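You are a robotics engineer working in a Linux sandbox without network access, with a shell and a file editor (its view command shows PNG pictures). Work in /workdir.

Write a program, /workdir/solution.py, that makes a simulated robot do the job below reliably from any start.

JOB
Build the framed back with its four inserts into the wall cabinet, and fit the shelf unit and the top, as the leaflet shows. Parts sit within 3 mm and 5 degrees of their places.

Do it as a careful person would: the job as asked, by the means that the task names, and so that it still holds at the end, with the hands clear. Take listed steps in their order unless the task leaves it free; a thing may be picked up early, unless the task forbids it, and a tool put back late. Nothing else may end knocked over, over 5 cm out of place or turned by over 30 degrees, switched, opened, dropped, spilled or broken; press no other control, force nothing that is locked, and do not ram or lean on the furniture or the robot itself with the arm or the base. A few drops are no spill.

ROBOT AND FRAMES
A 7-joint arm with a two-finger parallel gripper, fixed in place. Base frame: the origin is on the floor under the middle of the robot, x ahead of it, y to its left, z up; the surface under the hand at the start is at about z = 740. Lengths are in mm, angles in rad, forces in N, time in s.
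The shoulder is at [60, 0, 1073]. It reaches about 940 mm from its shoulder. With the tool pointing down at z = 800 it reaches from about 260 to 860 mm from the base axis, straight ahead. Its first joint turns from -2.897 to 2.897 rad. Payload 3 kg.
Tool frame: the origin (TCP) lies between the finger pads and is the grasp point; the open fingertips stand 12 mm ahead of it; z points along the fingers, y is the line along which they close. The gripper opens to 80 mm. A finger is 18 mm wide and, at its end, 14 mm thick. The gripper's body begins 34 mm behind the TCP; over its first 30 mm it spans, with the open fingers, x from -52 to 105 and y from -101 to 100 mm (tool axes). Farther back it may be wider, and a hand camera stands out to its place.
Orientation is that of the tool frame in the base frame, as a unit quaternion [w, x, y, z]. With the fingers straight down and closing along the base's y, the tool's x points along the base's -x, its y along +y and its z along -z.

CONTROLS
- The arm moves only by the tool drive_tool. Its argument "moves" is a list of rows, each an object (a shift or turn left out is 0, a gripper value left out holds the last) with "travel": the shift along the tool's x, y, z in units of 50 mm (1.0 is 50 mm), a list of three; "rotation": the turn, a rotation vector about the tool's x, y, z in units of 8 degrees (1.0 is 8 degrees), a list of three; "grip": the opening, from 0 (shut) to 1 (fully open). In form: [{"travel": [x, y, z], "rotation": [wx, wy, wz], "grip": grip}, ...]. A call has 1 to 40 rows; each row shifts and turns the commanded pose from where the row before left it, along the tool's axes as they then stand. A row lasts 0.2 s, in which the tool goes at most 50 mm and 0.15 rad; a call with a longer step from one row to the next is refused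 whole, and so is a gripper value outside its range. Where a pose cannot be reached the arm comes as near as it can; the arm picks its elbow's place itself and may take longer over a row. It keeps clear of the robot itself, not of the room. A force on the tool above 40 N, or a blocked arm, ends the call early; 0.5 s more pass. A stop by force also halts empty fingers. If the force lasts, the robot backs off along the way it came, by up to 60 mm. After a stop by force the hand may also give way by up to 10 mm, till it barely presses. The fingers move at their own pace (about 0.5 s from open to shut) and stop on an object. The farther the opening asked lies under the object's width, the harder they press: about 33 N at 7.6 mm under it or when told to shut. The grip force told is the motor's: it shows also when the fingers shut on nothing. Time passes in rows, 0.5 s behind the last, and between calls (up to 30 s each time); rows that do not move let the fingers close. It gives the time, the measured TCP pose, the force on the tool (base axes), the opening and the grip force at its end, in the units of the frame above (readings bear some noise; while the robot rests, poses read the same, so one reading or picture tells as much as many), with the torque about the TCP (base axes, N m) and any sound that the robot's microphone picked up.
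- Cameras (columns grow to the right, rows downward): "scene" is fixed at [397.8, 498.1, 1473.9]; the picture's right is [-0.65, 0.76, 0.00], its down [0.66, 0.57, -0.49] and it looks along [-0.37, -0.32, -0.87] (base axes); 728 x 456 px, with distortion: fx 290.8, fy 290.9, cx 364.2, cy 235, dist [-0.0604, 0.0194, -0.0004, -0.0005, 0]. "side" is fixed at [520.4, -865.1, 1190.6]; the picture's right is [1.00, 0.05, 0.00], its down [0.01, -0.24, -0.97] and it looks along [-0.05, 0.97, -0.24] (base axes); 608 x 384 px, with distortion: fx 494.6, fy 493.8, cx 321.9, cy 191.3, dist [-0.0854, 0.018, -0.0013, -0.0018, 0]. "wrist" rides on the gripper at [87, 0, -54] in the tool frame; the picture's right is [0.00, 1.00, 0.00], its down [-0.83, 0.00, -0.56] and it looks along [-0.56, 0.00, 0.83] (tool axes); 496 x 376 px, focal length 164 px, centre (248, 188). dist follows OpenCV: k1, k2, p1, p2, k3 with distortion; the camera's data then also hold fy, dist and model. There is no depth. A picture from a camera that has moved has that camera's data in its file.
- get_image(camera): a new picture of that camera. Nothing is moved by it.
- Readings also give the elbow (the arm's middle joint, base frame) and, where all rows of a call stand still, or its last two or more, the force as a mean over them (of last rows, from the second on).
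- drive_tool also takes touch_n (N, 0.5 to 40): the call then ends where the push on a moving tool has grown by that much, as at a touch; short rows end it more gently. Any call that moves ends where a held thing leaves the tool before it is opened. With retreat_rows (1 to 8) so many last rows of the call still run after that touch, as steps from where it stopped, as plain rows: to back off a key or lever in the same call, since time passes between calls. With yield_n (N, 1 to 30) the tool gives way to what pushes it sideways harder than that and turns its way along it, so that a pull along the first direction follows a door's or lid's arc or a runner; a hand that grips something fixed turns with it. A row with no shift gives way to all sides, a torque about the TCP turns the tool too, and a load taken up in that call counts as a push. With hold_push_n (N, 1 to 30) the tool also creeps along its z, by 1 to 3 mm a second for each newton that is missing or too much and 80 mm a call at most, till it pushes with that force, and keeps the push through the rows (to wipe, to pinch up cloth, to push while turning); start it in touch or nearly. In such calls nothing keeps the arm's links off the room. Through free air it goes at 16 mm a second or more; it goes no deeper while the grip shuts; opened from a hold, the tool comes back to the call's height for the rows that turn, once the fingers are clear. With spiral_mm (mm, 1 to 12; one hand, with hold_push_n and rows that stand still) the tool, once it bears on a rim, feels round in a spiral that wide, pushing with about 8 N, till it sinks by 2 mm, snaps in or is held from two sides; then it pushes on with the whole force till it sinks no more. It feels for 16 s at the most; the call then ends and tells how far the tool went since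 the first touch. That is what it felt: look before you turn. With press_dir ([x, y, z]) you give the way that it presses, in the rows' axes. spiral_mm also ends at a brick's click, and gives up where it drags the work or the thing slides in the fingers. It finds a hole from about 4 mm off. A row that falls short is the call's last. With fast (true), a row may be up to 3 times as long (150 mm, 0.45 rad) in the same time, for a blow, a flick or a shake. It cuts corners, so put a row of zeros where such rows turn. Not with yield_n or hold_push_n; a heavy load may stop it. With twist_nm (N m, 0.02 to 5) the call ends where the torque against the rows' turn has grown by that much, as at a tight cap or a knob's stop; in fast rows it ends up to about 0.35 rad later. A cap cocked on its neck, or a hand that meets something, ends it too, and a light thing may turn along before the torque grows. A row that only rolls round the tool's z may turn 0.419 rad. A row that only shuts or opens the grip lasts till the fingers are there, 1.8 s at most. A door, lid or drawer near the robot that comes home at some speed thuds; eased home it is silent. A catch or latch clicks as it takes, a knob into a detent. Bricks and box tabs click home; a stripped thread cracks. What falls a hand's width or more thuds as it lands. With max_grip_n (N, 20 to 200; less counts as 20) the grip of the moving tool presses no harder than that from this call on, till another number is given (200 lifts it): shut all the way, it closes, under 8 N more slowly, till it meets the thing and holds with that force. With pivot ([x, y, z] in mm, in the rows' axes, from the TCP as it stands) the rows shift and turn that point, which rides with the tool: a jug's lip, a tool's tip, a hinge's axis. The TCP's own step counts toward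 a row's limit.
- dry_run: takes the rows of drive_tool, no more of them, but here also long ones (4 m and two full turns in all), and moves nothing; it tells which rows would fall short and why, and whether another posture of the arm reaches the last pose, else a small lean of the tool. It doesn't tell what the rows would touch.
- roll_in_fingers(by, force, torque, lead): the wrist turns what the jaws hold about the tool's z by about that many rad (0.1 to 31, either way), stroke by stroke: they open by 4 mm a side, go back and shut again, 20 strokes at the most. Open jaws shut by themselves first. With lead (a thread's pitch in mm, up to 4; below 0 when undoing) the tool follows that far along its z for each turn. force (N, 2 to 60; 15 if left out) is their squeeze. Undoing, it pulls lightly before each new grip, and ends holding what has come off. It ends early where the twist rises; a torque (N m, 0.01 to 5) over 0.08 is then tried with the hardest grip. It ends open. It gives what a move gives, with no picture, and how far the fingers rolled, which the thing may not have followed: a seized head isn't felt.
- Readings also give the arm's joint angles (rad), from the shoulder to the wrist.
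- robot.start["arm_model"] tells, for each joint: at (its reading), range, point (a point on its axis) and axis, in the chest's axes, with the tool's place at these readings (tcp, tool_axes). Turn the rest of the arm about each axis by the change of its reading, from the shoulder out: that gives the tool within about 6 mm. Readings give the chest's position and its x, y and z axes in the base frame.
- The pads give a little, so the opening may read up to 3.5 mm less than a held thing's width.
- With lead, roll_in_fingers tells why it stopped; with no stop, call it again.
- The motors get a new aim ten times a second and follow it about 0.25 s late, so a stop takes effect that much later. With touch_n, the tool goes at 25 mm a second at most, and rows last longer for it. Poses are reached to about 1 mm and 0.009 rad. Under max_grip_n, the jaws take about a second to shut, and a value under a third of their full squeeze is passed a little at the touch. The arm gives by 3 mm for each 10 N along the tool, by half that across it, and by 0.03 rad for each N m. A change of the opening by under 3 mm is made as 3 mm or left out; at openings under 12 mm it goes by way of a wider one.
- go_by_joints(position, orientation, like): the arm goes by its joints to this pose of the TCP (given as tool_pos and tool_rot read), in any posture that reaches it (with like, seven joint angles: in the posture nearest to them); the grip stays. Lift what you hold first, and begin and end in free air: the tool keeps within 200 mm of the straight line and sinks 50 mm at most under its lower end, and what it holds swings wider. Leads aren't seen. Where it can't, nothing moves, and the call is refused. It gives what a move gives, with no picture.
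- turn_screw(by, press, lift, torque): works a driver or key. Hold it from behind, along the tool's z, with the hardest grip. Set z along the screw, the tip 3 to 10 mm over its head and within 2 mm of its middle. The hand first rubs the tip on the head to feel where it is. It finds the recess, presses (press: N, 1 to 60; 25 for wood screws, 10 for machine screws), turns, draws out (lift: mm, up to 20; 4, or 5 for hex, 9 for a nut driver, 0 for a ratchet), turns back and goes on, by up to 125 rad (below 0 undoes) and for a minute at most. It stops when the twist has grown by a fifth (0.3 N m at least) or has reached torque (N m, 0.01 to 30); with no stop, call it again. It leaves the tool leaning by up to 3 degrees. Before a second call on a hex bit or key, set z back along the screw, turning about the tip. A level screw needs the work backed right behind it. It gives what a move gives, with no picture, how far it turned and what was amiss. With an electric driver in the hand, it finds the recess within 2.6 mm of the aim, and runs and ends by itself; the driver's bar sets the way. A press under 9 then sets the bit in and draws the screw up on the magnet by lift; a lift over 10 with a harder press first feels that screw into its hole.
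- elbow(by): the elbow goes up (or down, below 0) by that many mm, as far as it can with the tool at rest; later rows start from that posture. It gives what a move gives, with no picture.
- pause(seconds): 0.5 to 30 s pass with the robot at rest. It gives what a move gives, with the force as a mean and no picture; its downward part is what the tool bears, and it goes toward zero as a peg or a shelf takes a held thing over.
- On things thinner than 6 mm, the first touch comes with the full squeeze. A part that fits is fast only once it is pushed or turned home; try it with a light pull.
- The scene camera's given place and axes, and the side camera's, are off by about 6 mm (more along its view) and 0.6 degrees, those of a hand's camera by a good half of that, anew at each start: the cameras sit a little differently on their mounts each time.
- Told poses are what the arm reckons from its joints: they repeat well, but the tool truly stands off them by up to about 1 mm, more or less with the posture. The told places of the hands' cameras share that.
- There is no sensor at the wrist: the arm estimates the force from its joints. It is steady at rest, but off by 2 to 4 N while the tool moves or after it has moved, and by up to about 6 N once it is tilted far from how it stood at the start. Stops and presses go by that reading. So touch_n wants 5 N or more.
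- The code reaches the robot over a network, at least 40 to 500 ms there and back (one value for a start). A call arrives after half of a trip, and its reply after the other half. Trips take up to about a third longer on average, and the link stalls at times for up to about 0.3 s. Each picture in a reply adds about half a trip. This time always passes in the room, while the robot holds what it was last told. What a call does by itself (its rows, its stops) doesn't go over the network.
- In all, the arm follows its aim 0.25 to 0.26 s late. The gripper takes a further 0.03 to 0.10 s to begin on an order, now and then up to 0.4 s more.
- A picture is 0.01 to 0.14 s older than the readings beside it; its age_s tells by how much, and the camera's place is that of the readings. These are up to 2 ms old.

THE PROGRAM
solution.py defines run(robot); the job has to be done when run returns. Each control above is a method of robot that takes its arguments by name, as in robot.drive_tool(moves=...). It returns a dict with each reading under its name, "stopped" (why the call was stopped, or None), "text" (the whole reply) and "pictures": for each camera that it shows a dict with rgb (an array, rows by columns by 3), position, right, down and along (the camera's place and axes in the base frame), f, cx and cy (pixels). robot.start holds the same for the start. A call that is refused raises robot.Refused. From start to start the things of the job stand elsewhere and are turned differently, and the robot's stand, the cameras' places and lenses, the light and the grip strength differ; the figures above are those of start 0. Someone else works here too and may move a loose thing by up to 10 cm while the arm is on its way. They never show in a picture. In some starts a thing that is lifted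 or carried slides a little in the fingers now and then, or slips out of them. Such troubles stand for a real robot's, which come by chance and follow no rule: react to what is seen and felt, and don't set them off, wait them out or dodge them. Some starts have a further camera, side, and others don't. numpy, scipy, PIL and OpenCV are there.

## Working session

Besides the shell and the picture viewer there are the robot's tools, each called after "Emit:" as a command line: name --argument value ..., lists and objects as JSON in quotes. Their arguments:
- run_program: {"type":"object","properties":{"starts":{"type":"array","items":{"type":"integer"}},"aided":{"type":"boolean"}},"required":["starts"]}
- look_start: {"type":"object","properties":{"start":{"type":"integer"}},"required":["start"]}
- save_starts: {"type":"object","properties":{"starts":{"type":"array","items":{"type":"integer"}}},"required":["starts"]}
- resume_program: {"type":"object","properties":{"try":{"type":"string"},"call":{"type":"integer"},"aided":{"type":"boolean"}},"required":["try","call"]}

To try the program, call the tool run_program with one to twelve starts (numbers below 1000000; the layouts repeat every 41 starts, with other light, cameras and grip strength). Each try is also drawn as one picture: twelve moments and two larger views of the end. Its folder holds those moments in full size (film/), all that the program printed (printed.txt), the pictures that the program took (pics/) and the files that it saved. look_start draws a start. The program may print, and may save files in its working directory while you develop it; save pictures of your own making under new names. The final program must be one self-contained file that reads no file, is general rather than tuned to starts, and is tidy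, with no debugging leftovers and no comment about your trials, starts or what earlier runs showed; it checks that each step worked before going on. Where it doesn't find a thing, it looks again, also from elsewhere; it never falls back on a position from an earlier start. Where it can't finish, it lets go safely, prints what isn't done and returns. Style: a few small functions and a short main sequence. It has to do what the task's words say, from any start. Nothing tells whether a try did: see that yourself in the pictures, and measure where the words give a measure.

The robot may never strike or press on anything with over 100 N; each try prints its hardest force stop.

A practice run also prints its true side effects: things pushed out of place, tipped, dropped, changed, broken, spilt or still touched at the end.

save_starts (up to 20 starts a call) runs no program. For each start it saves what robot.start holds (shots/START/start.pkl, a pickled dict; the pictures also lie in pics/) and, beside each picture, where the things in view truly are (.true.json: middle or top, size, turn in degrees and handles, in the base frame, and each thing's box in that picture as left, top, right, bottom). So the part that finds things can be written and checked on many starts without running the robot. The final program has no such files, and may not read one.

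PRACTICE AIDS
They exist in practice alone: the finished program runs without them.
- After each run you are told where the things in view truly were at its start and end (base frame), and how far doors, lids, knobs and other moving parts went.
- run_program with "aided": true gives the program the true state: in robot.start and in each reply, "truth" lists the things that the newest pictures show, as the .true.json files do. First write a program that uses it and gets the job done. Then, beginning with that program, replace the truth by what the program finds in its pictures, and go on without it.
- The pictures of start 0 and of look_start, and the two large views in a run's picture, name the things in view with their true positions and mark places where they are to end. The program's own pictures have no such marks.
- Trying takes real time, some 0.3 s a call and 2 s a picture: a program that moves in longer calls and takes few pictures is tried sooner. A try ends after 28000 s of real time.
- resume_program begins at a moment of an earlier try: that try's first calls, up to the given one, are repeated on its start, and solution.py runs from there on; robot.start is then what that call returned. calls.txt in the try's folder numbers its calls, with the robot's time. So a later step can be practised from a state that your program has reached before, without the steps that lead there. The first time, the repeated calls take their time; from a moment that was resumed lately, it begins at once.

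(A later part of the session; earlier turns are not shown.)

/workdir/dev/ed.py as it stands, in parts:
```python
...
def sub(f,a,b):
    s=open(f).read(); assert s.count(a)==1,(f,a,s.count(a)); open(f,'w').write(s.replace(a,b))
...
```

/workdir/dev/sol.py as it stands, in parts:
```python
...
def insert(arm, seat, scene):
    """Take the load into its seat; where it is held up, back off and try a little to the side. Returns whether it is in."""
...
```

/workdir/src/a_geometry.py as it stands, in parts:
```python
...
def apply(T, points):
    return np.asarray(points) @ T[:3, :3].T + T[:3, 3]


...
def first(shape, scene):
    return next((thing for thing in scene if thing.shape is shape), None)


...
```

```bash
cd /workdir && cat src/e_planning.py src/f_handling.py
```

```text
# ---------------------------------------------------------------- planning

# Where the fingers may take a part: the thickness between them, the grip's frame, shifts along it and up from it.
GRIPS = {BOTTOM_RAIL: (12, pose(z=22), (0, 25, 50, 75, 100, 120, 136), (0, 3)),
         MID_RAIL: (12, pose(z=18), (0, 25, 50, 75, 95, 110), (0, 7)),
         TOP_RAIL: (12, pose(z=18), (0, 25, 50, 75, 100, 120, 136), (0, 7)),
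         STILE: (12, pose(x=-5, z=143), (0, 7), (0, 6, 13)),
         MUNTIN: (12, pose(z=54), (0,), (0, 6)),
         INSERT: (4, pose(z=46), (0, 15, 30, 45), (0, 12)),
         SHELF: (10, pose(x=-67, z=88, rz=90), (0, 18, 32), (0, 4)),
         TOP: (12, pose(y=-46, z=28), (0, 25, 50, 75, 100), (0, 4))}
Hold = collections.namedtuple("Hold", "cost grasp lean opening joints seat")


def ajar(shape):
    """The opening at which the fingers just clear a part."""
    return max(GRIPS[shape][0] + 5, 13)


@functools.cache
def grasps(shape):
    """Tool poses in a part's frame with their costs, the best first."""
    _, frame, shifts, rises = GRIPS[shape]
    found = []
    for x, z, turn, tilt in itertools.product({*shifts, *np.negative(shifts)}, rises, (0, 180), (0, -12, 12, -24, 24, -36, -48)):
        grasp = frame @ pose(x, 0, z, rz=turn) @ DOWN @ pose(ry=tilt)
        if gap(Thing(hand(ajar(shape)), grasp), Thing(shape, np.eye(4))) > 2:
            found.append(((x / (25 if shape is TOP else 35)) ** 2 + z / 4 + abs(tilt) / 12, grasp))
    return sorted(found, key=lambda f: f[0])


def reach(tool, height, opening, scene, limit=np.inf):
    """Cost and posture for coming straight down to a pose from a height; no posture where the cost is over the limit."""
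    def tightness(room):
        return max(0, 12 - room) / 3 + max(0, 3 - room) * 3 if room > 0 else np.inf

    base = tightness(hand_room(tool, opening, scene))
    best = (limit - base, None)
    for extra, joints in enumerate(postures(tool) if best[0] > 0 else ()):
        way = [joints]
        while len(way) < 3 and way[-1] is not None:
            way.append(solve(raised(tool, height * len(way) / 2), way[-1]))
        if way[-1] is not None:
            margin = np.minimum(way - JOINT_LOW, JOINT_HIGH - way).min()
            cost = extra + tightness(arm_room(joints, scene) - 3) + max(0, 0.2 - margin) * 20
            best = min(best, (cost, way[-1]), key=lambda b: b[0])
        if best[0] <= extra + 1:
            break
    return (np.inf, None) if best[1] is None else (base + best[0], best[1])


def descent(tool, height, arm, scene):
    """A posture from which the arm can come straight down to a pose."""
    for things in (scene, []):
        if (joints := reach(tool, height, arm.opening, things)[1]) is not None:
            return joints
    raise Trouble("the place is out of reach")


def take(part, grasp, scene, limit):
    """The best way to close on a part with a grasp, or None; on the bench, the hand may be offset or lean sideways."""
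    loose, best = part.pose[2, 3] < BENCH + 2, None
    for y, roll in ((0, 0), (1.5, 0), (-1.5, 0), (0, 9), (0, -9), (0, 18), (0, -18))[:7 if loose else 1]:
        lean, opening, extra = pose(y=y, rx=roll), ajar(part.shape) + abs(roll) / 2.2, abs(y) + abs(roll) / 1.5
        if extra < limit:
            cost, joints = reach(part.pose @ grasp @ lean, 90, opening, scene, limit - extra)
            if joints is not None:
                best, limit = Hold(cost + extra, grasp, lean, opening, joints, None), cost + extra
    return best


def choose_hold(part, seats, scene, limit):
    """The hold that best suits both where a part is and one of its seats, or None."""
    best, opening = None, ajar(part.shape)
    seats = [seat @ pose(rz=turn) for seat in seats for turn in (0, 180)[:1 + (part.shape in SYMMETRIC)]]
    for (cost, grasp), seat in itertools.product(grasps(part.shape), seats):
        cost += 8 * ((seat @ grasp)[0, 0] * seat[0, 3] > 20)        # a side wall stands between camera and part
        goal = scene[0].pose @ seat @ grasp
        if cost < limit and hand_room(goal, opening, scene) > 0 and (hold := take(part, grasp, scene, limit - cost)):
            cost += hold.cost + reach(goal, 225 - seat[2, 3], opening, scene, limit - cost - hold.cost)[0]
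            if cost < limit:
                best, limit = hold._replace(cost=cost, seat=seat), cost
    return best


def spots(part, scene):
    """Free places on the bench for a part, the nearest first."""
    to_bench, (low, high) = inv(first(FURNITURE, scene).pose), BENCH_AREA
    room = min(8, *(gap(part, thing) - 1 for thing in scene))
    steps = (0, 35, -35, 70, -70, 110, -110, 160, -160, 220, -220)
    for x, y, turn in sorted(itertools.product(steps, steps, (0, 25, -25, 90)), key=lambda m: norm(np.multiply(m, (1, 1, 2))))[1:]:
        spot = Thing(part.shape, part.pose @ pose(x, y, rz=turn))
        points = apply(to_bench @ spot.pose, part.shape.points)[:, :2]
        if ((low < points) & (points < high)).all() and all(gap(spot, thing, 9) > room for thing in scene):
            yield spot


def passable(part, hold, spot, height, scene):
    """Whether a held part can go straight to a spot at a height over the bench, and be let go there."""
    start, goal, joints = part.pose @ hold.grasp @ hold.lean, spot.pose @ hold.grasp, hold.joints
    room = min(5, *(gap(part, thing) - 1 for thing in scene))
    for tool in between(raised(start, height), raised(goal, height), 15, 6) + [goal, raised(goal, 80)]:
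        joints, load = solve(tool, joints), Thing(part.shape, tool @ inv(hold.grasp))
        if (joints is None or arm_room(joints, scene) < 5 or hand_room(tool, hold.opening, scene) < 1
                or any(gap(load, thing, 6) < room for thing in scene)):
            return False
    return True


def choose_shift(part, seats, scene, later):
    """A hold, a spot and a height for shifting a part such that it can be taken to its seat in a later scene; or None."""
    holds = [hold._replace(cost=hold.cost + cost / 4) for cost, grasp in grasps(part.shape)
             if (hold := take(part, grasp, scene, 20))]
    holds.sort(key=lambda hold: hold.cost)
    for spot in spots(part, scene) if holds else ():
        if choose_hold(spot, seats, later, 12):
            for height, hold in itertools.product((0.5, 50, 130), holds[:12]):
                balanced = part.shape is not TOP or abs(hold.grasp[0, 3]) < 60
                if (height < 1 or balanced) and passable(part, hold, spot, height, scene):
                    return hold, spot.pose, height
    return None


def choose_part(shape, seats, scene):
    """The loose part of a shape to go next and its hold, if it has a good one: the farthest of those that do."""
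    parts = [t for t in scene if t.shape is shape and t.carrier is not scene[0]]
    parts.sort(key=lambda t: -norm(t.middle - SHOULDER))
    for limit, part in itertools.product((15, 28) if shape in FLAT else (15,), parts):
        if hold := choose_hold(part, seats, without(part, scene), limit):
            return part, hold
    return parts[0], None


def overhead(joints):
    """The posture with the tool turned about the same way, but high up and well within reach."""
    tool = link_poses(joints)[-1]
    radius = np.clip(norm((tool[:3, 3] - SHOULDER)[:2]), 380, 540)
    tool[:3, 3] = viewpoint(bearing(tool[:3, 3]), radius, 460)[:3, 3]
    return next((q for turn in (0, 25, -25, 50, -50) if (q := solve(tool @ pose(rz=turn), joints)) is not None), joints)


def room_along(arm, postures, scene):
    """How near arm, hand and load come to anything while they swing through some postures."""
    steps = [q for a, b in zip(postures, postures[1:]) for q in np.linspace(a, b, int(abs(b - a).max() / 0.06) + 1)]
    return min(min(arm_room(q, scene), hand_room(link_poses(q)[-1], arm.opening, scene, arm.load)) for q in steps)


def in_the_open(arm, joints, height, scene):
    """The posture raised straight up till it has room all round and is at least so high, as far as the arm reaches."""
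    while link_poses(joints)[-1][2, 3] < BENCH + height or room_along(arm, [joints] * 2, scene) < 30:
        if (higher := solve(raised(link_poses(joints)[-1], 20), joints)) is None:
            break
        joints = higher
    return joints


def travel(arm, goal, scene):
    """Go to a posture: straight up out of a narrow place, by the joints through free air, and straight down."""
    room, route = 12, None
    for height in (0, 300):
        start, end = (in_the_open(arm, joints, height, scene) for joints in (arm.joints, goal))
        for stops in ([], [end], [start], [start, end]):
            way = [start, *map(overhead, stops), end]
            if room < 26 and (here := room_along(arm, way, scene)) > room:
                room, route = here, way
    print("   travel", round(room), route and len(route), route and [round((link_poses(a)[-1] - link_poses(b)[-1])[2, 3]) for a, b in ((route[0], arm.joints), (route[-1], goal))])
    if not route or (route[0] is not arm.joints and arm.slide(link_poses(route[0])[-1], step=20)):
        raise Unreachable("the arm finds no free way")
    for joints in route[1:]:
        arm.swing(joints)
    if route[-1] is not goal and arm.slide(link_poses(goal)[-1], step=20, touch_n=15):
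        raise Unreachable("the hand meets something on its way down")


# ---------------------------------------------------------------- picking up

def steer(arm, target, **options):
    """Bring the load, or else the tool, to a pose, making good what the moves before missed by."""
    held = arm.load.place if arm.load else np.eye(4)
    tool = pose(*arm.lag) @ target @ inv(held)
    stopped = arm.slide(tool, step=np.clip(norm((tool - arm.aim)[:3, 3]) / 4, 1.5, 6), **options)
    if not stopped:
        arm.lag = (arm.lag + 0.6 * (target - arm.pose @ held)[:3, 3]).clip(-1, 1) * (1, 1, 0)
    return stopped


def sight(part, views, scene, sigma):
    """Fit a part that waits. One in a rack is seen edge-on, so the rack and its neighbours tell where it is."""
    if part.carrier:
        fit(part.carrier, views, scene, np.multiply(sigma, 0.6), carried=riders(part.carrier, scene))
        return fit(Thing(part.shape, part.pose), views, without(part, scene), (0.2, 0.5, 0.2, 0.5, 0.1, 0.3))
    return fit(part, views, scene, sigma)


def find_again(arm, thing, scene):
    """Look for a thing around the place where it was, and then from farther off."""
    azimuth, radius, views = bearing(thing.middle), min(norm((thing.middle - SHOULDER)[:2]), 660), []
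    before = thing.pose
    for turn, height, search in ((0, 320, 180), (20, 400, 350)):
        for side in (-1, 0, 1):
            for joints in itertools.islice(postures(viewpoint(azimuth - side * turn, radius, height, 70 * side)), 1):
                with contextlib.suppress(Unreachable):
                    travel(arm, joints, scene)
                    views.append(arm.look())
        if sight(thing, views, scene, RESTING) > 0.7 or locate(thing, pose(z=BENCH), views, scene, thing.middle, search):
            print("! found again", thing.name, offset(before, thing.pose))
            return
    raise Trouble(f"the {thing.name} is not found")


def strayed(view, scene):
    """The things that stand free on the bench and are not where this view should show them."""
    shown = [t for t in scene if t.shape in (CARCASS, TOP, SHELF, *RAILS) and not t.carrier and in_sight(t, view, scene)]
    scores = [fit(Thing(t.shape, t.pose), [view], without(t, scene), (1.5, 1.5, 0.7, 0.15, 0.15, 0.5)) for t in shown]
    print("   watch", [(t.name, round(float(s), 2)) for t, s in zip(shown, scores)])
    return [t for t, score in zip(shown, scores) if score < 0.3]


def seize(arm, part, hold, scene):
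    """Close the fingers on a part and return True, or else find anew what was not in its place."""
    arm.grip(hold.opening)
    travel(arm, hold.joints, scene)
    arm.lag[:], views = 0, [arm.look()]
    before = part.pose
    score, lost = sight(part, views, scene, RESTING), strayed(views[0], scene)
    print("   far fit %.2f" % score, offset(before, part.pose))
    if score > 0.5 and not lost and not arm.slide(raised(part.pose @ hold.grasp @ hold.lean, 40), step=10, touch_n=15):
        views.append(arm.look())
        before = part.pose
        sight(part, views, scene, (1, 1, 0.7, 0.15, 0.15, 0.5))
        score = fit(Thing(part.shape, part.pose), views[1:], without(part, scene), (0.3, 0.5, 0.3, 0.3, 0.1, 0.3))
        print("   near fit %.2f" % score, offset(before, part.pose))
        if score > 0.3 and not steer(arm, part.pose @ hold.grasp @ hold.lean, touch_n=15):
            arm.grip(0)
            missed = offset(part.pose @ hold.grasp @ hold.lean, arm.pose)
            print("   gripped", arm.opening, missed)
            if -2.5 < arm.opening - GRIPS[part.shape][0] < 2.5 + 12 * abs(hold.lean[1, 2]):
                arm.load, arm.home = part, Thing(part.shape, part.place, part.carrier)
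                part.place, part.carrier = inv(hold.grasp @ pose(missed[0], 0, missed[2], ry=missed[4])), arm
                scene.remove(part)
                return True
            arm.grip(hold.opening)
    arm.slide(link_poses(hold.joints)[-1])
    for thing in lost or [part]:
        find_again(arm, thing, scene)
    return False


def release(arm, scene, carrier=None, place=None):
    """Open the fingers and draw them off upward; the part rests where it is, or at a place on a carrier."""
    part, arm.load = arm.load, None
    arm.grip(ajar(part.shape))
    part.place, part.carrier = place if carrier else part.pose, carrier
    scene.append(part)
    arm.slide(raised(arm.pose, 30), step=10)
    arm.slide(raised(arm.aim, 50))


def shift(arm, part, plan, scene):
    """Drag or carry a part to another spot on the bench."""
    hold, spot, height = plan
    print("   shift", part.name, round(hold.cost, 1), offset(DOWN, hold.grasp), offset(np.eye(4), hold.lean), offset(part.pose, spot), height)
    if seize(arm, part, hold, scene):
        spot = raised(spot, arm.home.pose[2, 3] - spot[2, 3]) @ inv(part.place)
        arm.slide(raised(arm.aim, height), step=10)
        arm.slide(raised(spot, height), raised(spot, 0), step=6, touch_n=12)
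        release(arm, scene)


def fetch(arm, shape, seats, scene):
    """Pick up a part of a shape, after shifting it if it lies badly; returns the seat that the hold suits."""
    for _ in range(6):
        part, hold = choose_part(shape, seats, scene)
        others = without(part, scene)
        if not hold and not part.carrier and (plan := choose_shift(part, seats, others, others)):
            shift(arm, part, plan, scene)
            continue
        hold = hold or choose_hold(part, seats, others, 28)
        if not hold:
            break
        print("   hold", part.name, round(hold.cost, 1), offset(DOWN, hold.grasp), offset(np.eye(4), hold.lean))
        if seize(arm, part, hold, scene):
            if arm.slide(raised(arm.aim, 30), step=10, touch_n=20):
                print("! stuck")
            arm.slide(raised(arm.aim, 60))
            return hold.seat
    raise Trouble(f"the {NAMES[shape]} cannot be picked up")


def put_back(arm, scene):
    """Come down with the load to where it was taken from, and let go."""
    home = arm.home
    arm.slide(raised(arm.aim, max(0, BENCH + 250 - arm.load.pose[2, 3])), step=15)
    travel(arm, descent(home.pose @ inv(arm.load.place), 90, arm, scene), scene)
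    arm.lag[:] = 0
    for height in (20, 15, -1):
        steer(arm, raised(home.pose, height), touch_n=8)
    release(arm, scene, home.carrier, home.place)
```

```bash
cd /workdir && cat src/g_placing.py src/h_main.py; cat solution.py; cat dev/build.sh dev/ed.py dev/show.sh dev/brief.sh; cat dev/t14.py
```

```text
# ---------------------------------------------------------------- fitting in

BACK = -46                          # the middle plane of the framed back, in the carcass's frame
FRAME = [(BOTTOM_RAIL, [pose(0, BACK, 7)]),
         (STILE, [pose(-132, BACK, 26, rz=180), pose(132, BACK, 26)])]
FILLING = [(MUNTIN, [pose(0, BACK, 26)]),
           (INSERT, [pose(-65.5, BACK, 31), pose(65.5, BACK, 31)]),
           (MID_RAIL, [pose(0, BACK, 95)]),
           (SHELF, [pose(67, 6.2, 10)]),
           (MUNTIN, [pose(0, BACK, 112)]),
           (INSERT, [pose(-65.5, BACK, 117), pose(65.5, BACK, 117)]),
           (TOP_RAIL, [pose(0, BACK, 181)]),
           (TOP, [pose(0, 0, 205)])]
NUDGES = (0, 0), (0, -0.9), (0, 0.7), (1, -0.4), (-1, -0.4), (0, -1.7), (2.5, 0), (-2.5, 0)


def refit(thing, view, scene, tight, loose, frame=None):
    """Fit a thing that has probably stayed put; the loose fit counts only where it is clearly a better one."""
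    moved, others = Thing(thing.shape, thing.pose), without(thing, scene)
    before = thing.pose
    score, moved_score = fit(thing, [view], others, tight, frame), fit(moved, [view], others, loose, frame)
    F = pose(*thing.middle) if frame is None else frame
    print("   fit %s %.2f" % (thing.name, score), offset(F, thing.pose @ inv(before) @ F), "%.2f" % moved_score, offset(F, moved.pose @ inv(before) @ F))
    if moved_score > score + 0.04:
        thing.pose = moved.pose
    return max(score, moved_score)


def track_load(load, view, scene):
    """Bring the load's place in the hand up to date."""
    pads = load.pose @ pose(*inv(load.place)[:3, 3])
    if load.shape in FLAT:
        before = load.place
        score = fit(load, [view], scene, (0.01, 0.5, 0.01, 0.3, 0.01, 0.3), pads)
        print("   held %.2f" % score, offset(before, load.place))
    elif load.shape in RAILS:
        refit(load, view, scene, (0.01, 0.5, 0.2, 0.3, 0.1, 0.3), (0.01, 0.5, 5, 0.3, 2.5, 0.3), pads)
    else:
        refit(load, view, scene, (0.7, 0.7, 0.7, 0.7, 0.7, 0.3), (1.5, 1.5, 5, 3, 3, 0.5), pads)


def observe(arm, scene, *earlier, slide=0, pivot=0):
    """Take a picture and bring the load and the carcass up to date; a flat load may have slid or pivoted by so much."""
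    view = arm.look()
    if arm.load:
        if pivot and arm.load.shape in FLAT:
            arm.load.place = slipped(arm.load, [*earlier, view], scene, slide, pivot)
        track_load(arm.load, view, scene)
    screens = scene + [arm.load] * bool(arm.load)
    view.as_expected = (not in_sight(scene[0], view, screens)
                        or refit(scene[0], view, screens, (0.6, 0.6, 0.4, 0.01, 0.01, 0.15), (3, 3, 0.6, 0.01, 0.01, 1)) > 0.45)
    return view


def misplaced(place, seat, carcass):
    """How far a pose is off a seat, in the carcass's axes."""
    origin = carcass.pose @ pose(*seat[:3, 3])
    return offset(origin, place @ inv(carcass.pose @ seat) @ origin)


def gate(height, to, x=0, y=0):
    """A leg past a narrow place at a height, with two halts before it for the arm to settle."""
    return [(x, y, z, 0) for z in (height + 7, height + 4, to)]


def legs(shape, seat):
    """The way into a seat, as legs of (x, y, z, turn) offsets from it; the first leg only leads to the start."""
    out, stiles = np.sign(seat[0, 3]), 181 - seat[2, 3]
    if shape in (BOTTOM_RAIL, TOP_RAIL):    # in from behind, one end first
        return [[(-2, -22, 15, 3)], [(-2, -10, 15, 3), (1.5, -10, 15, 3), (1.5, -4, 15, 0), (0.5, 0.5, 15, 0)],
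                [(0, 0, 14, 0), (0, 0, 2 + 4 * (shape is TOP_RAIL), 0)], [(0, 0, -3, 0)]]
    if shape is STILE:                      # into the groove, then along it to the mortise
        return [[(-3 * out, 0, 26, 0)], gate(11, 7, -3 * out), [(out, 0, 7, 0), (out / 2, 0, -3, 0)]]
    if shape is MID_RAIL:                   # down behind the stiles' grooves, then forward till the tenons drop in
        return [[(0, 0, 102, 0)], gate(86, 82, y=-0.6), [(0, -0.8, 79, 0), (0, 1.7, 76, 0), (0, 0.3, 74, 0)], gate(11, -3)]
    if shape is INSERT and stiles > 100:    # into the stile's groove, then outward past the muntin's tenon
        return [[(-2 * out, 0, 167, 0)], gate(150, 145, -2 * out), [(out, 0, 90, 0)] + gate(75, 70, out),
                [(out, 0, 59, 0)], gate(6, -3)]
    if shape is INSERT:
        return [[(out / 2, 0, 92, 0)], gate(75, 70, out / 2), [(out / 2, 0, 59, 0)], gate(6, -3)]
    if shape is SHELF:
        return [[(-4, 0, 24, 0)], gate(4, -3)]
    return [[(0, 0, 26, 0)], gate(11 if shape is MUNTIN else 8, -3)]


def waypoint(carcass, seat, x, y, z, turn=0):
    """A part's pose at an offset from its seat. The back can tip backward, so its parts keep a little to the front."""
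    origin = pose(*seat[:3, 3])
    return carcass.pose @ origin @ pose(x, y + 0.15 * (seat[1, 3] == BACK), z, rz=turn) @ inv(origin) @ seat


def height_left(load, seat, carcass):
    """How far the highest point of the load's lower side is above its seat."""
    corners = list(itertools.product(*np.c_[load.shape.low, load.shape.high][:2], [0]))
    return apply(inv(carcass.pose @ seat) @ load.pose, corners)[:, 2].max()


def jiggle(arm, carcass):
    """Work the load to and fro under a light push."""
    shifts = [(0, 0), (0, -1.4), (1.8, -0.5), (0, 1), (-1.8, -0.5), (0, -1.4), (0, 0.8), (0, 0)]
    arm.slide(*[pose(*carcass.pose[:3, :3] @ (x, y, -2)) @ arm.aim for x, y in shifts], step=1.5)


def follow(arm, leg, nudge, seat, carcass):
    """Take the load along a leg of its way in, up to where it meets something; returns whether it felt resistance."""
    for point in leg:
        for attempt in range(2):
            stopped = steer(arm, waypoint(carcass, seat, *np.add(point, nudge)), touch_n=8)
            off = misplaced(arm.load.pose, seat, carcass)
            print("   at", np.add(point, nudge), off, "STOP" if stopped else "")
            if not stopped or off[2] < point[2] + 2:
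                break
            if off[2] < 1.3 or off[2] > 13 or attempt:
                return True
            jiggle(arm, carcass)
    return off[2] > point[2] + 0.7


def approach(arm, seat, start, scene):
    """Bring the load to the start of its way in, measuring it and the carcass as it comes down."""
    carcass, height = scene[0], max(40, 240 - seat[2, 3] - start[2])
    for _ in range(3):
        travel(arm, descent(waypoint(carcass, seat, *start) @ inv(arm.load.place), height + 20, arm, scene), scene)
        view = arm.look()
        arm.slide(raised(arm.aim, -20))
        view = observe(arm, scene, view, slide=26, pivot=12)
        if view.as_expected:
            arm.lag[:] = 0
            arm.slide(waypoint(carcass, seat, *start) @ inv(arm.load.place), step=25, touch_n=10)
            return observe(arm, scene, view, slide=10, pivot=5)
        find_again(arm, carcass, scene)
    raise Trouble("the carcass is not seen from above")


def insert(arm, seat, scene):
    """Take the load into its seat; where it is held up, back off and try a little to the side. Returns whether it is in."""
    way, carcass = legs(arm.load.shape, seat), scene[0]
    approach(arm, seat, way[0][0], scene)
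    for leg in way[1:]:
        goal = leg[-1][2]
        for nudge in NUDGES:
            resisted = follow(arm, leg, (*nudge, 0, 0), seat, carcass)
            observe(arm, scene, slide=0.5, pivot=7 * (resisted and arm.load.shape is INSERT and goal > 0))
            left = height_left(arm.load, seat, carcass)
            print("   end", misplaced(arm.load.pose, seat, carcass), "left %.1f" % left)
            if left < max(0, goal) + 2.3:
                break
            print("   RETRY")
            arm.slide(raised(arm.aim, 8))
            ahead = [point for point in leg if point[2] < left]
            leg = gate(left, 0, *ahead[0][:2])[:2] + ahead
        else:
            return False
    return True


def inspect(arm, part, scene):
    """Look at the cabinet from before or behind, from up to four places; returns whether a part is seen in its seat."""
    carcass, choices = scene[0], []
    for heading, pitch in itertools.product((-90, -60, -120, 90, 60, 120)[:3 if part.shape is SHELF else 6], (-30, -10)):
        tool = carcass.pose @ pose(part.place[0, 3] / 2, BACK, 270, rz=heading) @ pose(x=-90, ry=pitch) @ DOWN
        cost, joints = reach(tool, 0, arm.opening, scene)
        if joints is not None:
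            choices.append((cost + (pitch + 30) / 5 + abs(abs(heading) - 90) / 15 + abs(joints - arm.joints).max(), joints))
    for _, joints in sorted(choices, key=lambda choice: choice[0])[:4]:
        with contextlib.suppress(Unreachable):
            travel(arm, joints, scene)
            view, twin = observe(arm, scene), Thing(part.shape, part.pose)
            score = fit(twin, [view], without(part, scene), (0.6, 0.6, 0.6, 0.3, 0.3, 0.2))
            print("   seen %.2f" % score, misplaced(twin.pose, part.place, carcass))
            if score > (0.2 if part.shape is INSERT else 0.4) and norm(twin.middle - part.middle) < 3:
                return True
    return False


def recover(arm, scene):
    """Find the part that has slipped out of the fingers."""
    part, arm.load = arm.load, None
    print("! dropped", part.name, "at", part.middle, "home", arm.home.middle)
    part.place, part.carrier = arm.home.place, arm.home.carrier
    scene.append(part)
    arm.slide(raised(arm.pose, 60))
    find_again(arm, part, scene)


def install(arm, shape, seats, scene):
    """Put a part of a shape into one of the seats; if it does not go in, put it back and take it anew."""
    for _ in range(3):
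        try:
            seat = fetch(arm, shape, seats, scene)
            part = arm.load
            if insert(arm, seat, scene):
                release(arm, scene, scene[0], seat)
                if inspect(arm, part, scene):
                    return
                raise Trouble(f"the {part.name} is not seen in its place")
            print("! put back")
            put_back(arm, scene)
        except Dropped:
            recover(arm, scene)
    raise Trouble(f"the {NAMES[shape]} does not go in")


# ---------------------------------------------------------------- the job

def vacant(seats, scene):
    return [seat for seat in seats if all(norm((t.place - seat)[:3, 3]) > 1 for t in riders(scene[0], scene))]


def make_room(arm, steps, scene):
    """Shift in good time the parts that the hand could not get at later."""
    later = list(scene)
    for shape, seat in ((shape, seat) for shape, seats in steps for seat in seats):
        part, hold = choose_part(shape, [seat], later)
        later.remove(part)
        if not hold and not part.carrier and (plan := choose_shift(part, [seat], without(part, scene), later)):
            shift(arm, part, plan, scene)
        later.append(Thing(shape, seat, scene[0]))


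def build(arm, steps, scene):
    for shape, seats in steps:
        while free := vacant(seats, scene):
            install(arm, shape, free, scene)


def give_up(arm, scene, trouble):
    """Put down what the hand holds, lift the hand clear and tell what is left to do."""
    with contextlib.suppress(Trouble, arm.robot.Refused):
        if arm.load:
            put_back(arm, scene)
        arm.slide(raised(arm.pose, 60), step=15)
    left = [NAMES[shape] for shape, seats in FRAME + FILLING for _ in (vacant(seats, scene) if scene else seats)]
    print(f"Not done, as {trouble}. Still to fit: {', '.join(left) or 'nothing'}.")


def run(robot):
    arm, scene = Arm(robot), []
    try:
        survey(arm, scene)
        build(arm, FRAME, scene)
        make_room(arm, FILLING, scene)
        build(arm, FILLING, scene)
    except (Trouble, robot.Refused) as trouble:
        give_up(arm, scene, trouble)
import sys; sys.path.insert(0,'/workdir/dev')
import rec, sol
RESUME=None
def main(robot):
    install,survey,state=sol.install,sol.survey,[]
    def logged(arm,shape,seats,scene):
        rec.save(robot,arm,scene); print('STEP',len(sol.riders(scene[0],scene)),sol.NAMES[shape]); install(arm,shape,seats,scene)
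    def begin(arm,scene):
        state[:]=arm,scene
        if RESUME: scene[:]=rec.restore(arm,RESUME)[0]
        else: survey(arm,scene)
    sol.install,sol.survey=logged,begin
    try: sol.run(robot); rec.save(robot,*state); print('! end')
    finally: sol.install,sol.survey=install,survey
def run(robot): rec.wrap(main,robot)
#!/bin/sh
cat /workdir/src/[a-z]_*.py > /workdir/dev/sol.py
import re
def sub(f,a,b):
    s=open(f).read(); assert s.count(a)==1,(f,a,s.count(a)); open(f,'w').write(s.replace(a,b))
def func(f,name,new):
    s=open(f).read(); m=re.search(r'^def %s\(.*?(?=^\S|\Z)'%name,s,re.S|re.M); assert m,name
    open(f,'w').write(s[:m.start()]+(new.strip('\n')+'\n\n\n' if new else '')+s[m.end():])
#!/bin/sh
cat /workdir/runs/$1/log.txt | grep -v '#.*w=[0-9.]* $' | grep -v '#.*picture' | sed 's/p=\[[^]]*\]//; s/ T=\[[^]]*\]//; s/  */ /g; s/the force on the tool changed.*/touch/'
#!/bin/sh
# one line per step
for r in "$@"; do echo "== $r"; awk '
/^STEP/ {if(l)print l; l=$2" "$3}
/^   hold/ {match($0,/[0-9.]+ \[/); l=l" c"substr($0,RSTART,RLENGTH-2)}
/^   shift/ {l=l" SHIFT "$2}
/RETRY/ {l=l" R"h}
/^   end/ {h=$NF}
/STOP/ {split($0,a,"["); split(a[3],b," "); if(b[3]+0>1.3) l=l" s"int(b[3])}
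/^   slip/ {if($NF+0>=0.08) {x=$0; gsub(/ +/," ",x); l=l x}}
/^   travel/ {if($2<22) l=l" T"$2}
/^   seen/ {l=l" | "$2}
/^!|^Not done|Traceback|REFUSED/ {x=$0; gsub(/  +/," ",x); l=l" "x}
END {print l}' /workdir/runs/$r/log.txt; done
from dv import *
import io,contextlib
SH={v:k for k,v in NAMES.items()}
def scene_of(st):
    sc=[Thing(SH[n],T) for n,T in pickle.load(open(f'/workdir/tmp/scene{st}.pkl','rb'))]
    for t in sc:
        if t.shape in FLAT:
            T=t.pose; t.carrier=[r for r in sc if r.shape is (INSERT_RACK if t.shape is INSERT else POST_RACK)][0]; t.pose=T
    return sc+[Thing(FURNITURE,first(POST_RACK,sc).pose)]
def fake_shift(arm,part,plan,scene):
    global out
    out+=' [%s%s%d,%d,%d%s]'%(part.name[0]+part.name[-1],'D' if plan[2]<1 else 'C',*offset(part.pose,plan[1])[[0,1,5]].round(),'r' if abs(plan[0].lean[1,2])>.01 else ''); part.pose=plan[1]
sol.shift=fake_shift
if __name__=='__main__':
  for st in map(int,sys.argv[1:]):
    if not os.path.exists(f'/workdir/tmp/scene{st}.pkl'): continue
    scene=scene_of(st); out=f'{st:2d}:'; t0=time.time()
    for sh,seats in FRAME+FILLING:
      for _ in seats:
        fr=vacant(seats,scene)
        if len(riders(scene[0],scene))==3: make_room(None,FILLING,scene); out+=' |'
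        part,h=choose_part(sh,fr,scene); o=without(part,scene); seat=fr[0]
        if not h and not part.carrier and (p:=choose_shift(part,fr,o,o)): fake_shift(None,part,p,scene); part,h=choose_part(sh,fr,scene)
        h=h or choose_hold(part,fr,o,28)
        if h: seat=h.seat; out+=' %2.0f%s'%(h.cost,'r' if abs(h.lean[1,2])>.01 else 'y' if h.lean[1,3] else '')
        else: out+=' ---'
        part.carrier,part.place=scene[0],seat
    print(out,'%.0fs'%(time.time()-t0),flush=True)
```

```bash
cd /workdir && python - <<'E'
import sys; sys.path.insert(0,'dev')
from ed import *
sub('src/e_planning.py',"points = apply(to_bench @ spot.pose, part.shape.points)[:, :2]","points = apply(to_bench @ spot.pose, (part.shape.points + part.shape.middle) / 2)[:, :2]")
sub('src/e_planning.py','"""Free places on the bench for a part, the nearest first."""','"""Free places for a part, the nearest first; at least its middle half lies on the bench."""')
E
dev/build.sh && cd dev && (python t14.py 0 1 2 3 4 5 6 7 8 9 10 11 12 13 14 15 16 17 18 > ../tmp/o1.txt & python t14.py 20 21 22 23 24 25 26 29 30 31 32 34 35 36 37 38 39 > ../tmp/o2.txt; wait; cat ../tmp/o1.txt ../tmp/o2.txt)
```

```text
 0: 10  4  3 |  2  9  6  5  0  0  3  2  3  1 15s
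 1:  4  6  3 |  2  7  6  3  0  0  3  1  7y  1 16s
 2:  3  4  3 [mlD0,0,25] |  2 10  4  6  5  0  1  0  4  2 34s
 3: 10  4  3 |  2  7 10  5  0  0  3  1  3  2 17s
 4: [blC-35,-35,0r]  5  9  3 [mlD-35,0,-25] [tpD-35,35,0r] |  2  4  1  7  6r  0  0  0  4 10r 51s
 5: [blD-70,0,0]  8  9  3 [mlD-35,0,0] |  2  1  1  7  2  0  2  1  3  1 35s
 6: [blD-35,0,0]  9  5  4 |  2  3  4  6  0  0  2  0  3  7 23s
 7: [blD-35,0,0]  8  5  3 [mlD-35,0,0] |  2  1  1  7  0  0  3  2  3  4 26s
 8: [blD-35,0,0]  9  5  3 |  2  4  6  4  0  0  3  1  3  2 26s
 9:  3  6  3 |  2  3  2 15y  0  0  0  0  3  9 15s
10: [blD70,0,0]  7  6  3 |  2  3  3  8  2  0  1  0  3  1 23s
11:  7  5  3 |  2  3  5 14  0  0  3  3  3  1 16s
12: 10  6  3 |  2  3  4 12  0  0  1  0  3  1 14s
13:  9  5  3 [mlD0,-35,0] [tpD-35,35,0] |  2  5  5  7y  1  0  1  0  4 11 39s
14: 11  9  7 |  2  5  6  9y  0  0  1  1  4  6 17s
15: [blD35,0,0] 10  4  3 [mlD35,0,0] [tpD0,35,0] |  2  3  4  8y  0  0  1  0  3  3 37s
16:  3  9  3 |  2  4  4  6  0  0  0  0  3  1 10s
17:  8  4  3 |  2  3  4  7  0  0  1  0  3  2 11s
18:  5  5  3 |  2  4  6  3  0  0  1  0  4  5 13s
20:  3  4  3 [mlD35,0,0] |  2 11  2  4  0  0  3  0  3  6 18s
21: [blD35,0,0]  9  5  3 |  2  5  4  6  1  0  2  0  3  3 21s
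22:  5  5  3 [mlD-35,0,0] |  2  3  4  7  0  0  1  0  3  5y 20s
23: 10r  4  3 [mlD35,0,0] [tpD0,35,0] |  2  3  2  6  0  0  1  0  3  3 26s
24: [blD70,0,0]  8 12  3 |  2  5  3  5  0  0  2  0  3  1 28s
25:  5  4  3 |  2  3  7  3  0  0  3  2  3  2 11s
26: 11  4  3 [mlD35,0,0] |  2  8 13r  6  0  0  3  1  3  2 20s
29: 13  4  3 |  2  5  1  3 14r  0  0  0  4  7r 13s
30: [blD-70,0,0]  7  4  3 [tpD0,35,0] |  2  3  1  8 14r  0  1  0  3 11r 46s
31: 12  5  3 |  2  1  1  6  0  0  2  2  6y 12 26s
32:  4  6  4 [tpD0,35,0] |  2  2  2  3  0  0  0  2  5  2 16s
34:  7  4  3 |  2  4  4  3  0  0  1  0  3  2 8s
35:  6  5  3 [stC-110,-35,0r] |  2  4  5  3 11  0  3  1  4 --- 68s
36: [blD-35,0,0]  8  5  3 |  2  3  2  3  0  0  0  0 12 14 35s
37: ---  3 --- [mlD-70,0,0] |  3  1  4  5  0  0  4 15 10r  1 50s
38:  6  4  3 [tpD0,35,0] |  2  7  8  3  0  0  1  0  3  8y 17s
39: [blD-70,0,0]  7  4  3 [mlD35,-35,0] |  2  3  3  7  1  0  1  0  4  2 32s
```

Emit:
run_program --starts '[68,69,74,127,153,48]'

```text
start 68: the program ran to its end; ended at 998 s after 598 calls; force stops 0; side effects: none; picture: runs/025_start68/film.png
truly, at the start (base frame, mm): 
truly, at the end (base frame, mm): wall cabinet carcass middle [470.0, 467.0, 847.0], turned -46.0 degrees; long rail middle [437.0, 436.0, 762.0], turned -46.0 degrees; long rail middle [437.0, 436.0, 936.0], turned -46.0 degrees; tenoned rail middle [437.0, 436.0, 849.0], turned 134.0 degrees; long stile middle [346.0, 532.0, 849.0], turned 134.0 degrees; short muntin middle [436.0, 436.0, 892.0], turned -46.0 degrees; long stile middle [528.0, 340.0, 849.0], turned -48.0 degrees; short muntin middle [437.0, 436.0, 806.0], turned -46.0 degrees; cherry insert middle [392.0, 483.0, 805.0], turned -47.0 degrees; cherry insert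 middle [482.0, 388.0, 805.0], turned 134.0 degrees; cherry insert middle [392.0, 483.0, 891.0], turned -47.0 degrees; cherry insert middle [481.0, 390.0, 891.0], turned 134.0 degrees; shelf unit middle [521.0, 423.0, 798.0], turned -46.0 degrees; cabinet top board middle [470.0, 468.0, 964.0], turned -46.0 degrees
! end
real 1327 s, waiting 1153 s, 598 calls

start 69: the program ran to its end; ended at 942 s after 560 calls; force stops 0; side effects: none; picture: runs/025_start69/film.png
truly, at the start (base frame, mm): wall cabinet carcass middle [408.0, 393.0, 847.0], turned -47.0 degrees; long rail middle [288.0, 583.0, 755.0], turned 42.0 degrees; long rail middle [211.0, 635.0, 755.0], turned 49.0 degrees; tenoned rail middle [248.0, 603.0, 754.0], turned 44.0 degrees; long stile middle [154.0, 652.0, 828.0], turned 135.0 degrees; short muntin middle [78.0, 576.0, 785.0], turned -45.0 degrees; long stile middle [192.0, 690.0, 828.0], turned -45.0 degrees; short muntin middle [116.0, 614.0, 785.0], turned -45.0 degrees; cherry insert middle [624.0, 239.0, 777.0], turned -45.0 degrees; cherry insert middle [588.0, 204.0, 777.0], turned -45.0 degrees; cherry insert middle [553.0, 168.0, 777.0], turned -45.0 degrees; cherry insert middle [518.0, 133.0, 777.0], turned -45.0 degrees; shelf unit middle [700.0, 292.0, 788.0], turned -47.0 degrees; cabinet top board middle [630.0, 538.0, 759.0], turned -143.0 degrees; scrap tray middle [670.0, 83.0, 751.0], turned -45.0 degrees
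truly, at the end (base frame, mm): wall cabinet carcass middle [411.0, 390.0, 847.0], turned -46.0 degrees; long rail middle [378.0, 359.0, 762.0], turned -46.0 degrees; long rail middle [211.0, 635.0, 755.0], turned 49.0 degrees; tenoned rail middle [247.0, 604.0, 754.0], turned 44.0 degrees; long stile middle [287.0, 454.0, 849.0], turned 134.0 degrees; short muntin middle [78.0, 576.0, 785.0], turned -45.0 degrees; long stile middle [469.0, 263.0, 849.0], turned -47.0 degrees; short muntin middle [378.0, 359.0, 806.0], turned -47.0 degrees; cherry insert middle [333.0, 406.0, 805.0], turned -46.0 degrees; cherry insert middle [423.0, 312.0, 805.0], turned 134.0 degrees; cherry insert middle [553.0, 168.0, 777.0], turned -45.0 degrees; cherry insert middle [518.0, 133.0, 777.0], turned -45.0 degrees; shelf unit middle [700.0, 292.0, 788.0], turned -47.0 degrees; cabinet top board middle [630.0, 538.0, 759.0], turned -143.0 degrees; cabinet leaflet middle [355.0, 892.0, 873.0], turned -43.0 degrees
! put back
! put back
! put back
Not done, as the middle rail does not go in. Still to fit: middle rail, shelf unit, muntin, insert, insert, top rail, top.
! end
real 1285 s, waiting 1135 s, 560 calls

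start 74: the program ran to its end; ended at 939 s after 652 calls; force stops 0; side effects: none; picture: runs/025_start74/film.png
truly, at the start (base frame, mm): 
truly, at the end (base frame, mm): 
! put back
! put back
! put back
Not done, as the middle rail does not go in. Still to fit: middle rail, shelf unit, muntin, insert, insert, top rail, top.
! end
real 1447 s, waiting 1281 s, 652 calls

start 127: the program ran to its end; ended at 474 s after 259 calls; force stops 0; side effects: none; picture: runs/025_start127/film.png
truly, at the start (base frame, mm): 
truly, at the end (base frame, mm): 
! dropped insert at [622.51 309.84 866.92] home [623.46 309.5  777.01]
Not done, as the insert is not found. Still to fit: insert, insert, middle rail, shelf unit, muntin, insert, insert, top rail, top.
! end
real 585 s, waiting 409 s, 259 calls

start 153: the program ran to its end; ended at 799 s after 448 calls; force stops 0; side effects: wc shelves is still touched; picture: runs/025_start153/film.png
truly, at the start (base frame, mm): wall cabinet carcass middle [517.0, 371.0, 847.0], turned 138.0 degrees; long rail middle [401.0, 522.0, 755.0], turned 44.0 degrees; long rail middle [321.0, 576.0, 755.0], turned 48.0 degrees; tenoned rail middle [374.0, 565.0, 754.0], turned 43.0 degrees; long stile middle [260.0, 617.0, 828.0], turned 135.0 degrees; short muntin middle [184.0, 540.0, 785.0], turned -45.0 degrees; long stile middle [298.0, 655.0, 828.0], turned -45.0 degrees; short muntin middle [222.0, 578.0, 785.0], turned -45.0 degrees; cherry insert middle [730.0, 204.0, 777.0], turned -45.0 degrees; cherry insert middle [694.0, 168.0, 777.0], turned -45.0 degrees; cherry insert middle [659.0, 133.0, 777.0], turned -45.0 degrees; cherry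 insert middle [624.0, 98.0, 777.0], turned -45.0 degrees; shelf unit middle [816.0, 250.0, 788.0], turned -139.0 degrees; cabinet top board middle [653.0, 471.0, 759.0], turned -41.0 degrees; scrap tray middle [776.0, 48.0, 751.0], turned -45.0 degrees
truly, at the end (base frame, mm): wall cabinet carcass middle [517.0, 371.0, 847.0], turned 137.0 degrees; long rail middle [549.0, 405.0, 762.0], turned 137.0 degrees; long rail middle [321.0, 576.0, 755.0], turned 48.0 degrees; tenoned rail middle [549.0, 405.0, 849.0], turned -43.0 degrees; long stile middle [452.0, 495.0, 849.0], turned 135.0 degrees; short muntin middle [184.0, 540.0, 785.0], turned -45.0 degrees; long stile middle [646.0, 315.0, 849.0], turned -43.0 degrees; short muntin middle [549.0, 405.0, 806.0], turned 137.0 degrees; cherry insert middle [730.0, 204.0, 777.0], turned -45.0 degrees; cherry insert middle [597.0, 361.0, 805.0], turned 137.0 degrees; cherry insert middle [501.0, 449.0, 805.0], turned -42.0 degrees; cherry insert middle [624.0, 98.0, 777.0], turned -45.0 degrees; shelf unit middle [464.0, 410.0, 1038.0], turned 137.0 degrees; cabinet top board middle [675.0, 497.0, 759.0], turned -41.0 degrees
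! put back
Not done, as the place is out of reach. Still to fit: shelf unit, muntin, insert, insert, top rail, top.
! end
real 1071 s, waiting 884 s, 448 calls

start 48: the program ran to its end; ended at 759 s after 519 calls; force stops 0; side effects: wc rail mid is still touched; picture: runs/025_start48/film.png
truly, at the start (base frame, mm): 
truly, at the end (base frame, mm): 
! put back
! put back
Not done, as the place is out of reach. Still to fit: middle rail, shelf unit, muntin, insert, insert, top rail, top.
! end
real 1029 s, waiting 851 s, 519 calls
```

```bash
cd /workdir && dev/brief.sh 025_start68 025_start69 025_start74 025_start127 025_start153 025_start48
```

```text
== 025_start68
0 bottom c9.1 | 0.88
1 stile c9.6 | 0.68
2 stile c3.1 | 0.58 SHIFT top
3 muntin c2.5 | 0.76
4 insert c3.3 | 0.37
5 insert c2.9 | 0.39
6 middle c6.4 | 0.94
7 shelf c0.6 | 0.93
8 muntin c0.0 | 0.74
9 insert c0.5 | 0.72
10 insert c0.0 | 0.67
11 top c2.8 | 0.90
12 top c0.6 s9 s9 R9.6 s9 s9 R9.6 s9 s9 R9.7 s9 s9 R9.9 s8 s9 R9.6 s9 s9 R9.9 s9 | 0.80 ! end
== 025_start69
0 bottom c12.5 | 0.89
1 stile c5.3 | 0.68
2 stile c3.1 | 0.46
3 muntin c2.5 | 0.60
4 insert c3.5 | 0.35
5 insert c3.7 slip [ 0.25 -3. ] 0.63 0.57 +0.47 R151.4 | 0.39
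6 middle c3.7 R79.1 R81.6 R81.4 s81 R81.3 s84 R85.6 s80 R80.9 s83 R86.9 s84 R86.2 ! put back c3.5 R85.3 s80 R80.8 s80 R81.4 R83.6 s83 R83.2 s78 R78.9 s79 R79.7 s82 R83.1 s81 R87.0 ! put back c3.4 R79.0 s80 R81.0 s80 R80.6 s80 R81.0 s84 R83.6 R80.5 s81 R86.1 s86 R89.0 ! put back Not done, as the middle rail does not go in. Still to fit: middle rail, shelf unit, muntin, insert, insert, top rail, top. ! end
== 025_start74
0 bottom c12.0 | 0.90
1 stile c4.1 | 0.50
2 stile c6.1 | 0.47 SHIFT middle
3 muntin c2.5 | 0.59
4 insert c1.1 | 0.26
5 insert c3.9 | 0.68
6 middle c8.9 R82.2 R83.2 s82 R82.5 s82 R83.0 R82.2 s54 R58.0 s52 R63.4 s63 R75.9 s70 R82.6 s73 R78.4 s71 R78.3 s72 R83.3 s75 R84.2 ! put back SHIFT middle c3.6 R87.5 R81.4 R81.5 R80.7 R81.6 R80.9 s82 R82.8 s85 R87.8 R86.0 ! put back c4.0 R84.9 s79 R79.9 R82.3 R81.9 R82.4 R79.2 R81.0 R83.1 R86.2 ! put back Not done, as the middle rail does not go in. Still to fit: middle rail, shelf unit, muntin, insert, insert, top rail, top. ! end
== 025_start127
0 bottom SHIFT bottom c5.8 | 0.88
1 stile c8.9 | 0.44
2 stile c3.1 | 0.39 | 0.47 SHIFT middle SHIFT top
3 muntin c2.5 | 0.62
4 insert c4.8 ! dropped insert at [622.51 309.84 866.92] home [623.46 309.5 777.01] Not done, as the insert is not found. Still to fit: insert, insert, middle rail, shelf unit, muntin, insert, insert, top rail, top. ! end
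== 025_start153
0 bottom SHIFT bottom c7.3 R5.0 s5 | 0.80
1 stile c4.1 | 0.39 | 0.55
2 stile c3.1 | 0.45 SHIFT top
3 muntin c2.5 | 0.55
4 insert c3.3 | 0.55
5 insert c0.5 | 0.55
6 middle c8.3 | 0.85
7 shelf c14.2  #372 go_by_joints REFUSED it found no way there; nothing moved s4 R5.5 s3 s2 R4.7 s3 s3 R5.0 s5 s3 R4.7 s4 s4 R5.1 s4 s4 R4.7 s4 s4 R5.1 s8 s5 R7.7 ! put back Not done, as the place is out of reach. Still to fit: shelf unit, muntin, insert, insert, top rail, top. ! end
== 025_start48
0 bottom SHIFT bottom c7.7 | 0.90
1 stile c4.7 | 0.74
2 stile c3.1 | 0.39 | 0.39 | 0.70 SHIFT middle
3 muntin c2.5 | 0.63
4 insert c0.5 | 0.52
5 insert c0.5 | 0.44
6 middle c6.5 s82 R86.6 R79.1 R79.3 R79.4 R79.5 R80.0 R87.3 s84 R85.7 ! put back c7.0 R85.5 R84.6 R84.5 s83 R84.1 s82 R83.7 s83 R84.1 R83.5 R81.6 R79.4 R82.4 R79.2 ! put back Not done, as the place is out of reach. Still to fit: middle rail, shelf unit, muntin, insert, insert, top rail, top. ! end
```

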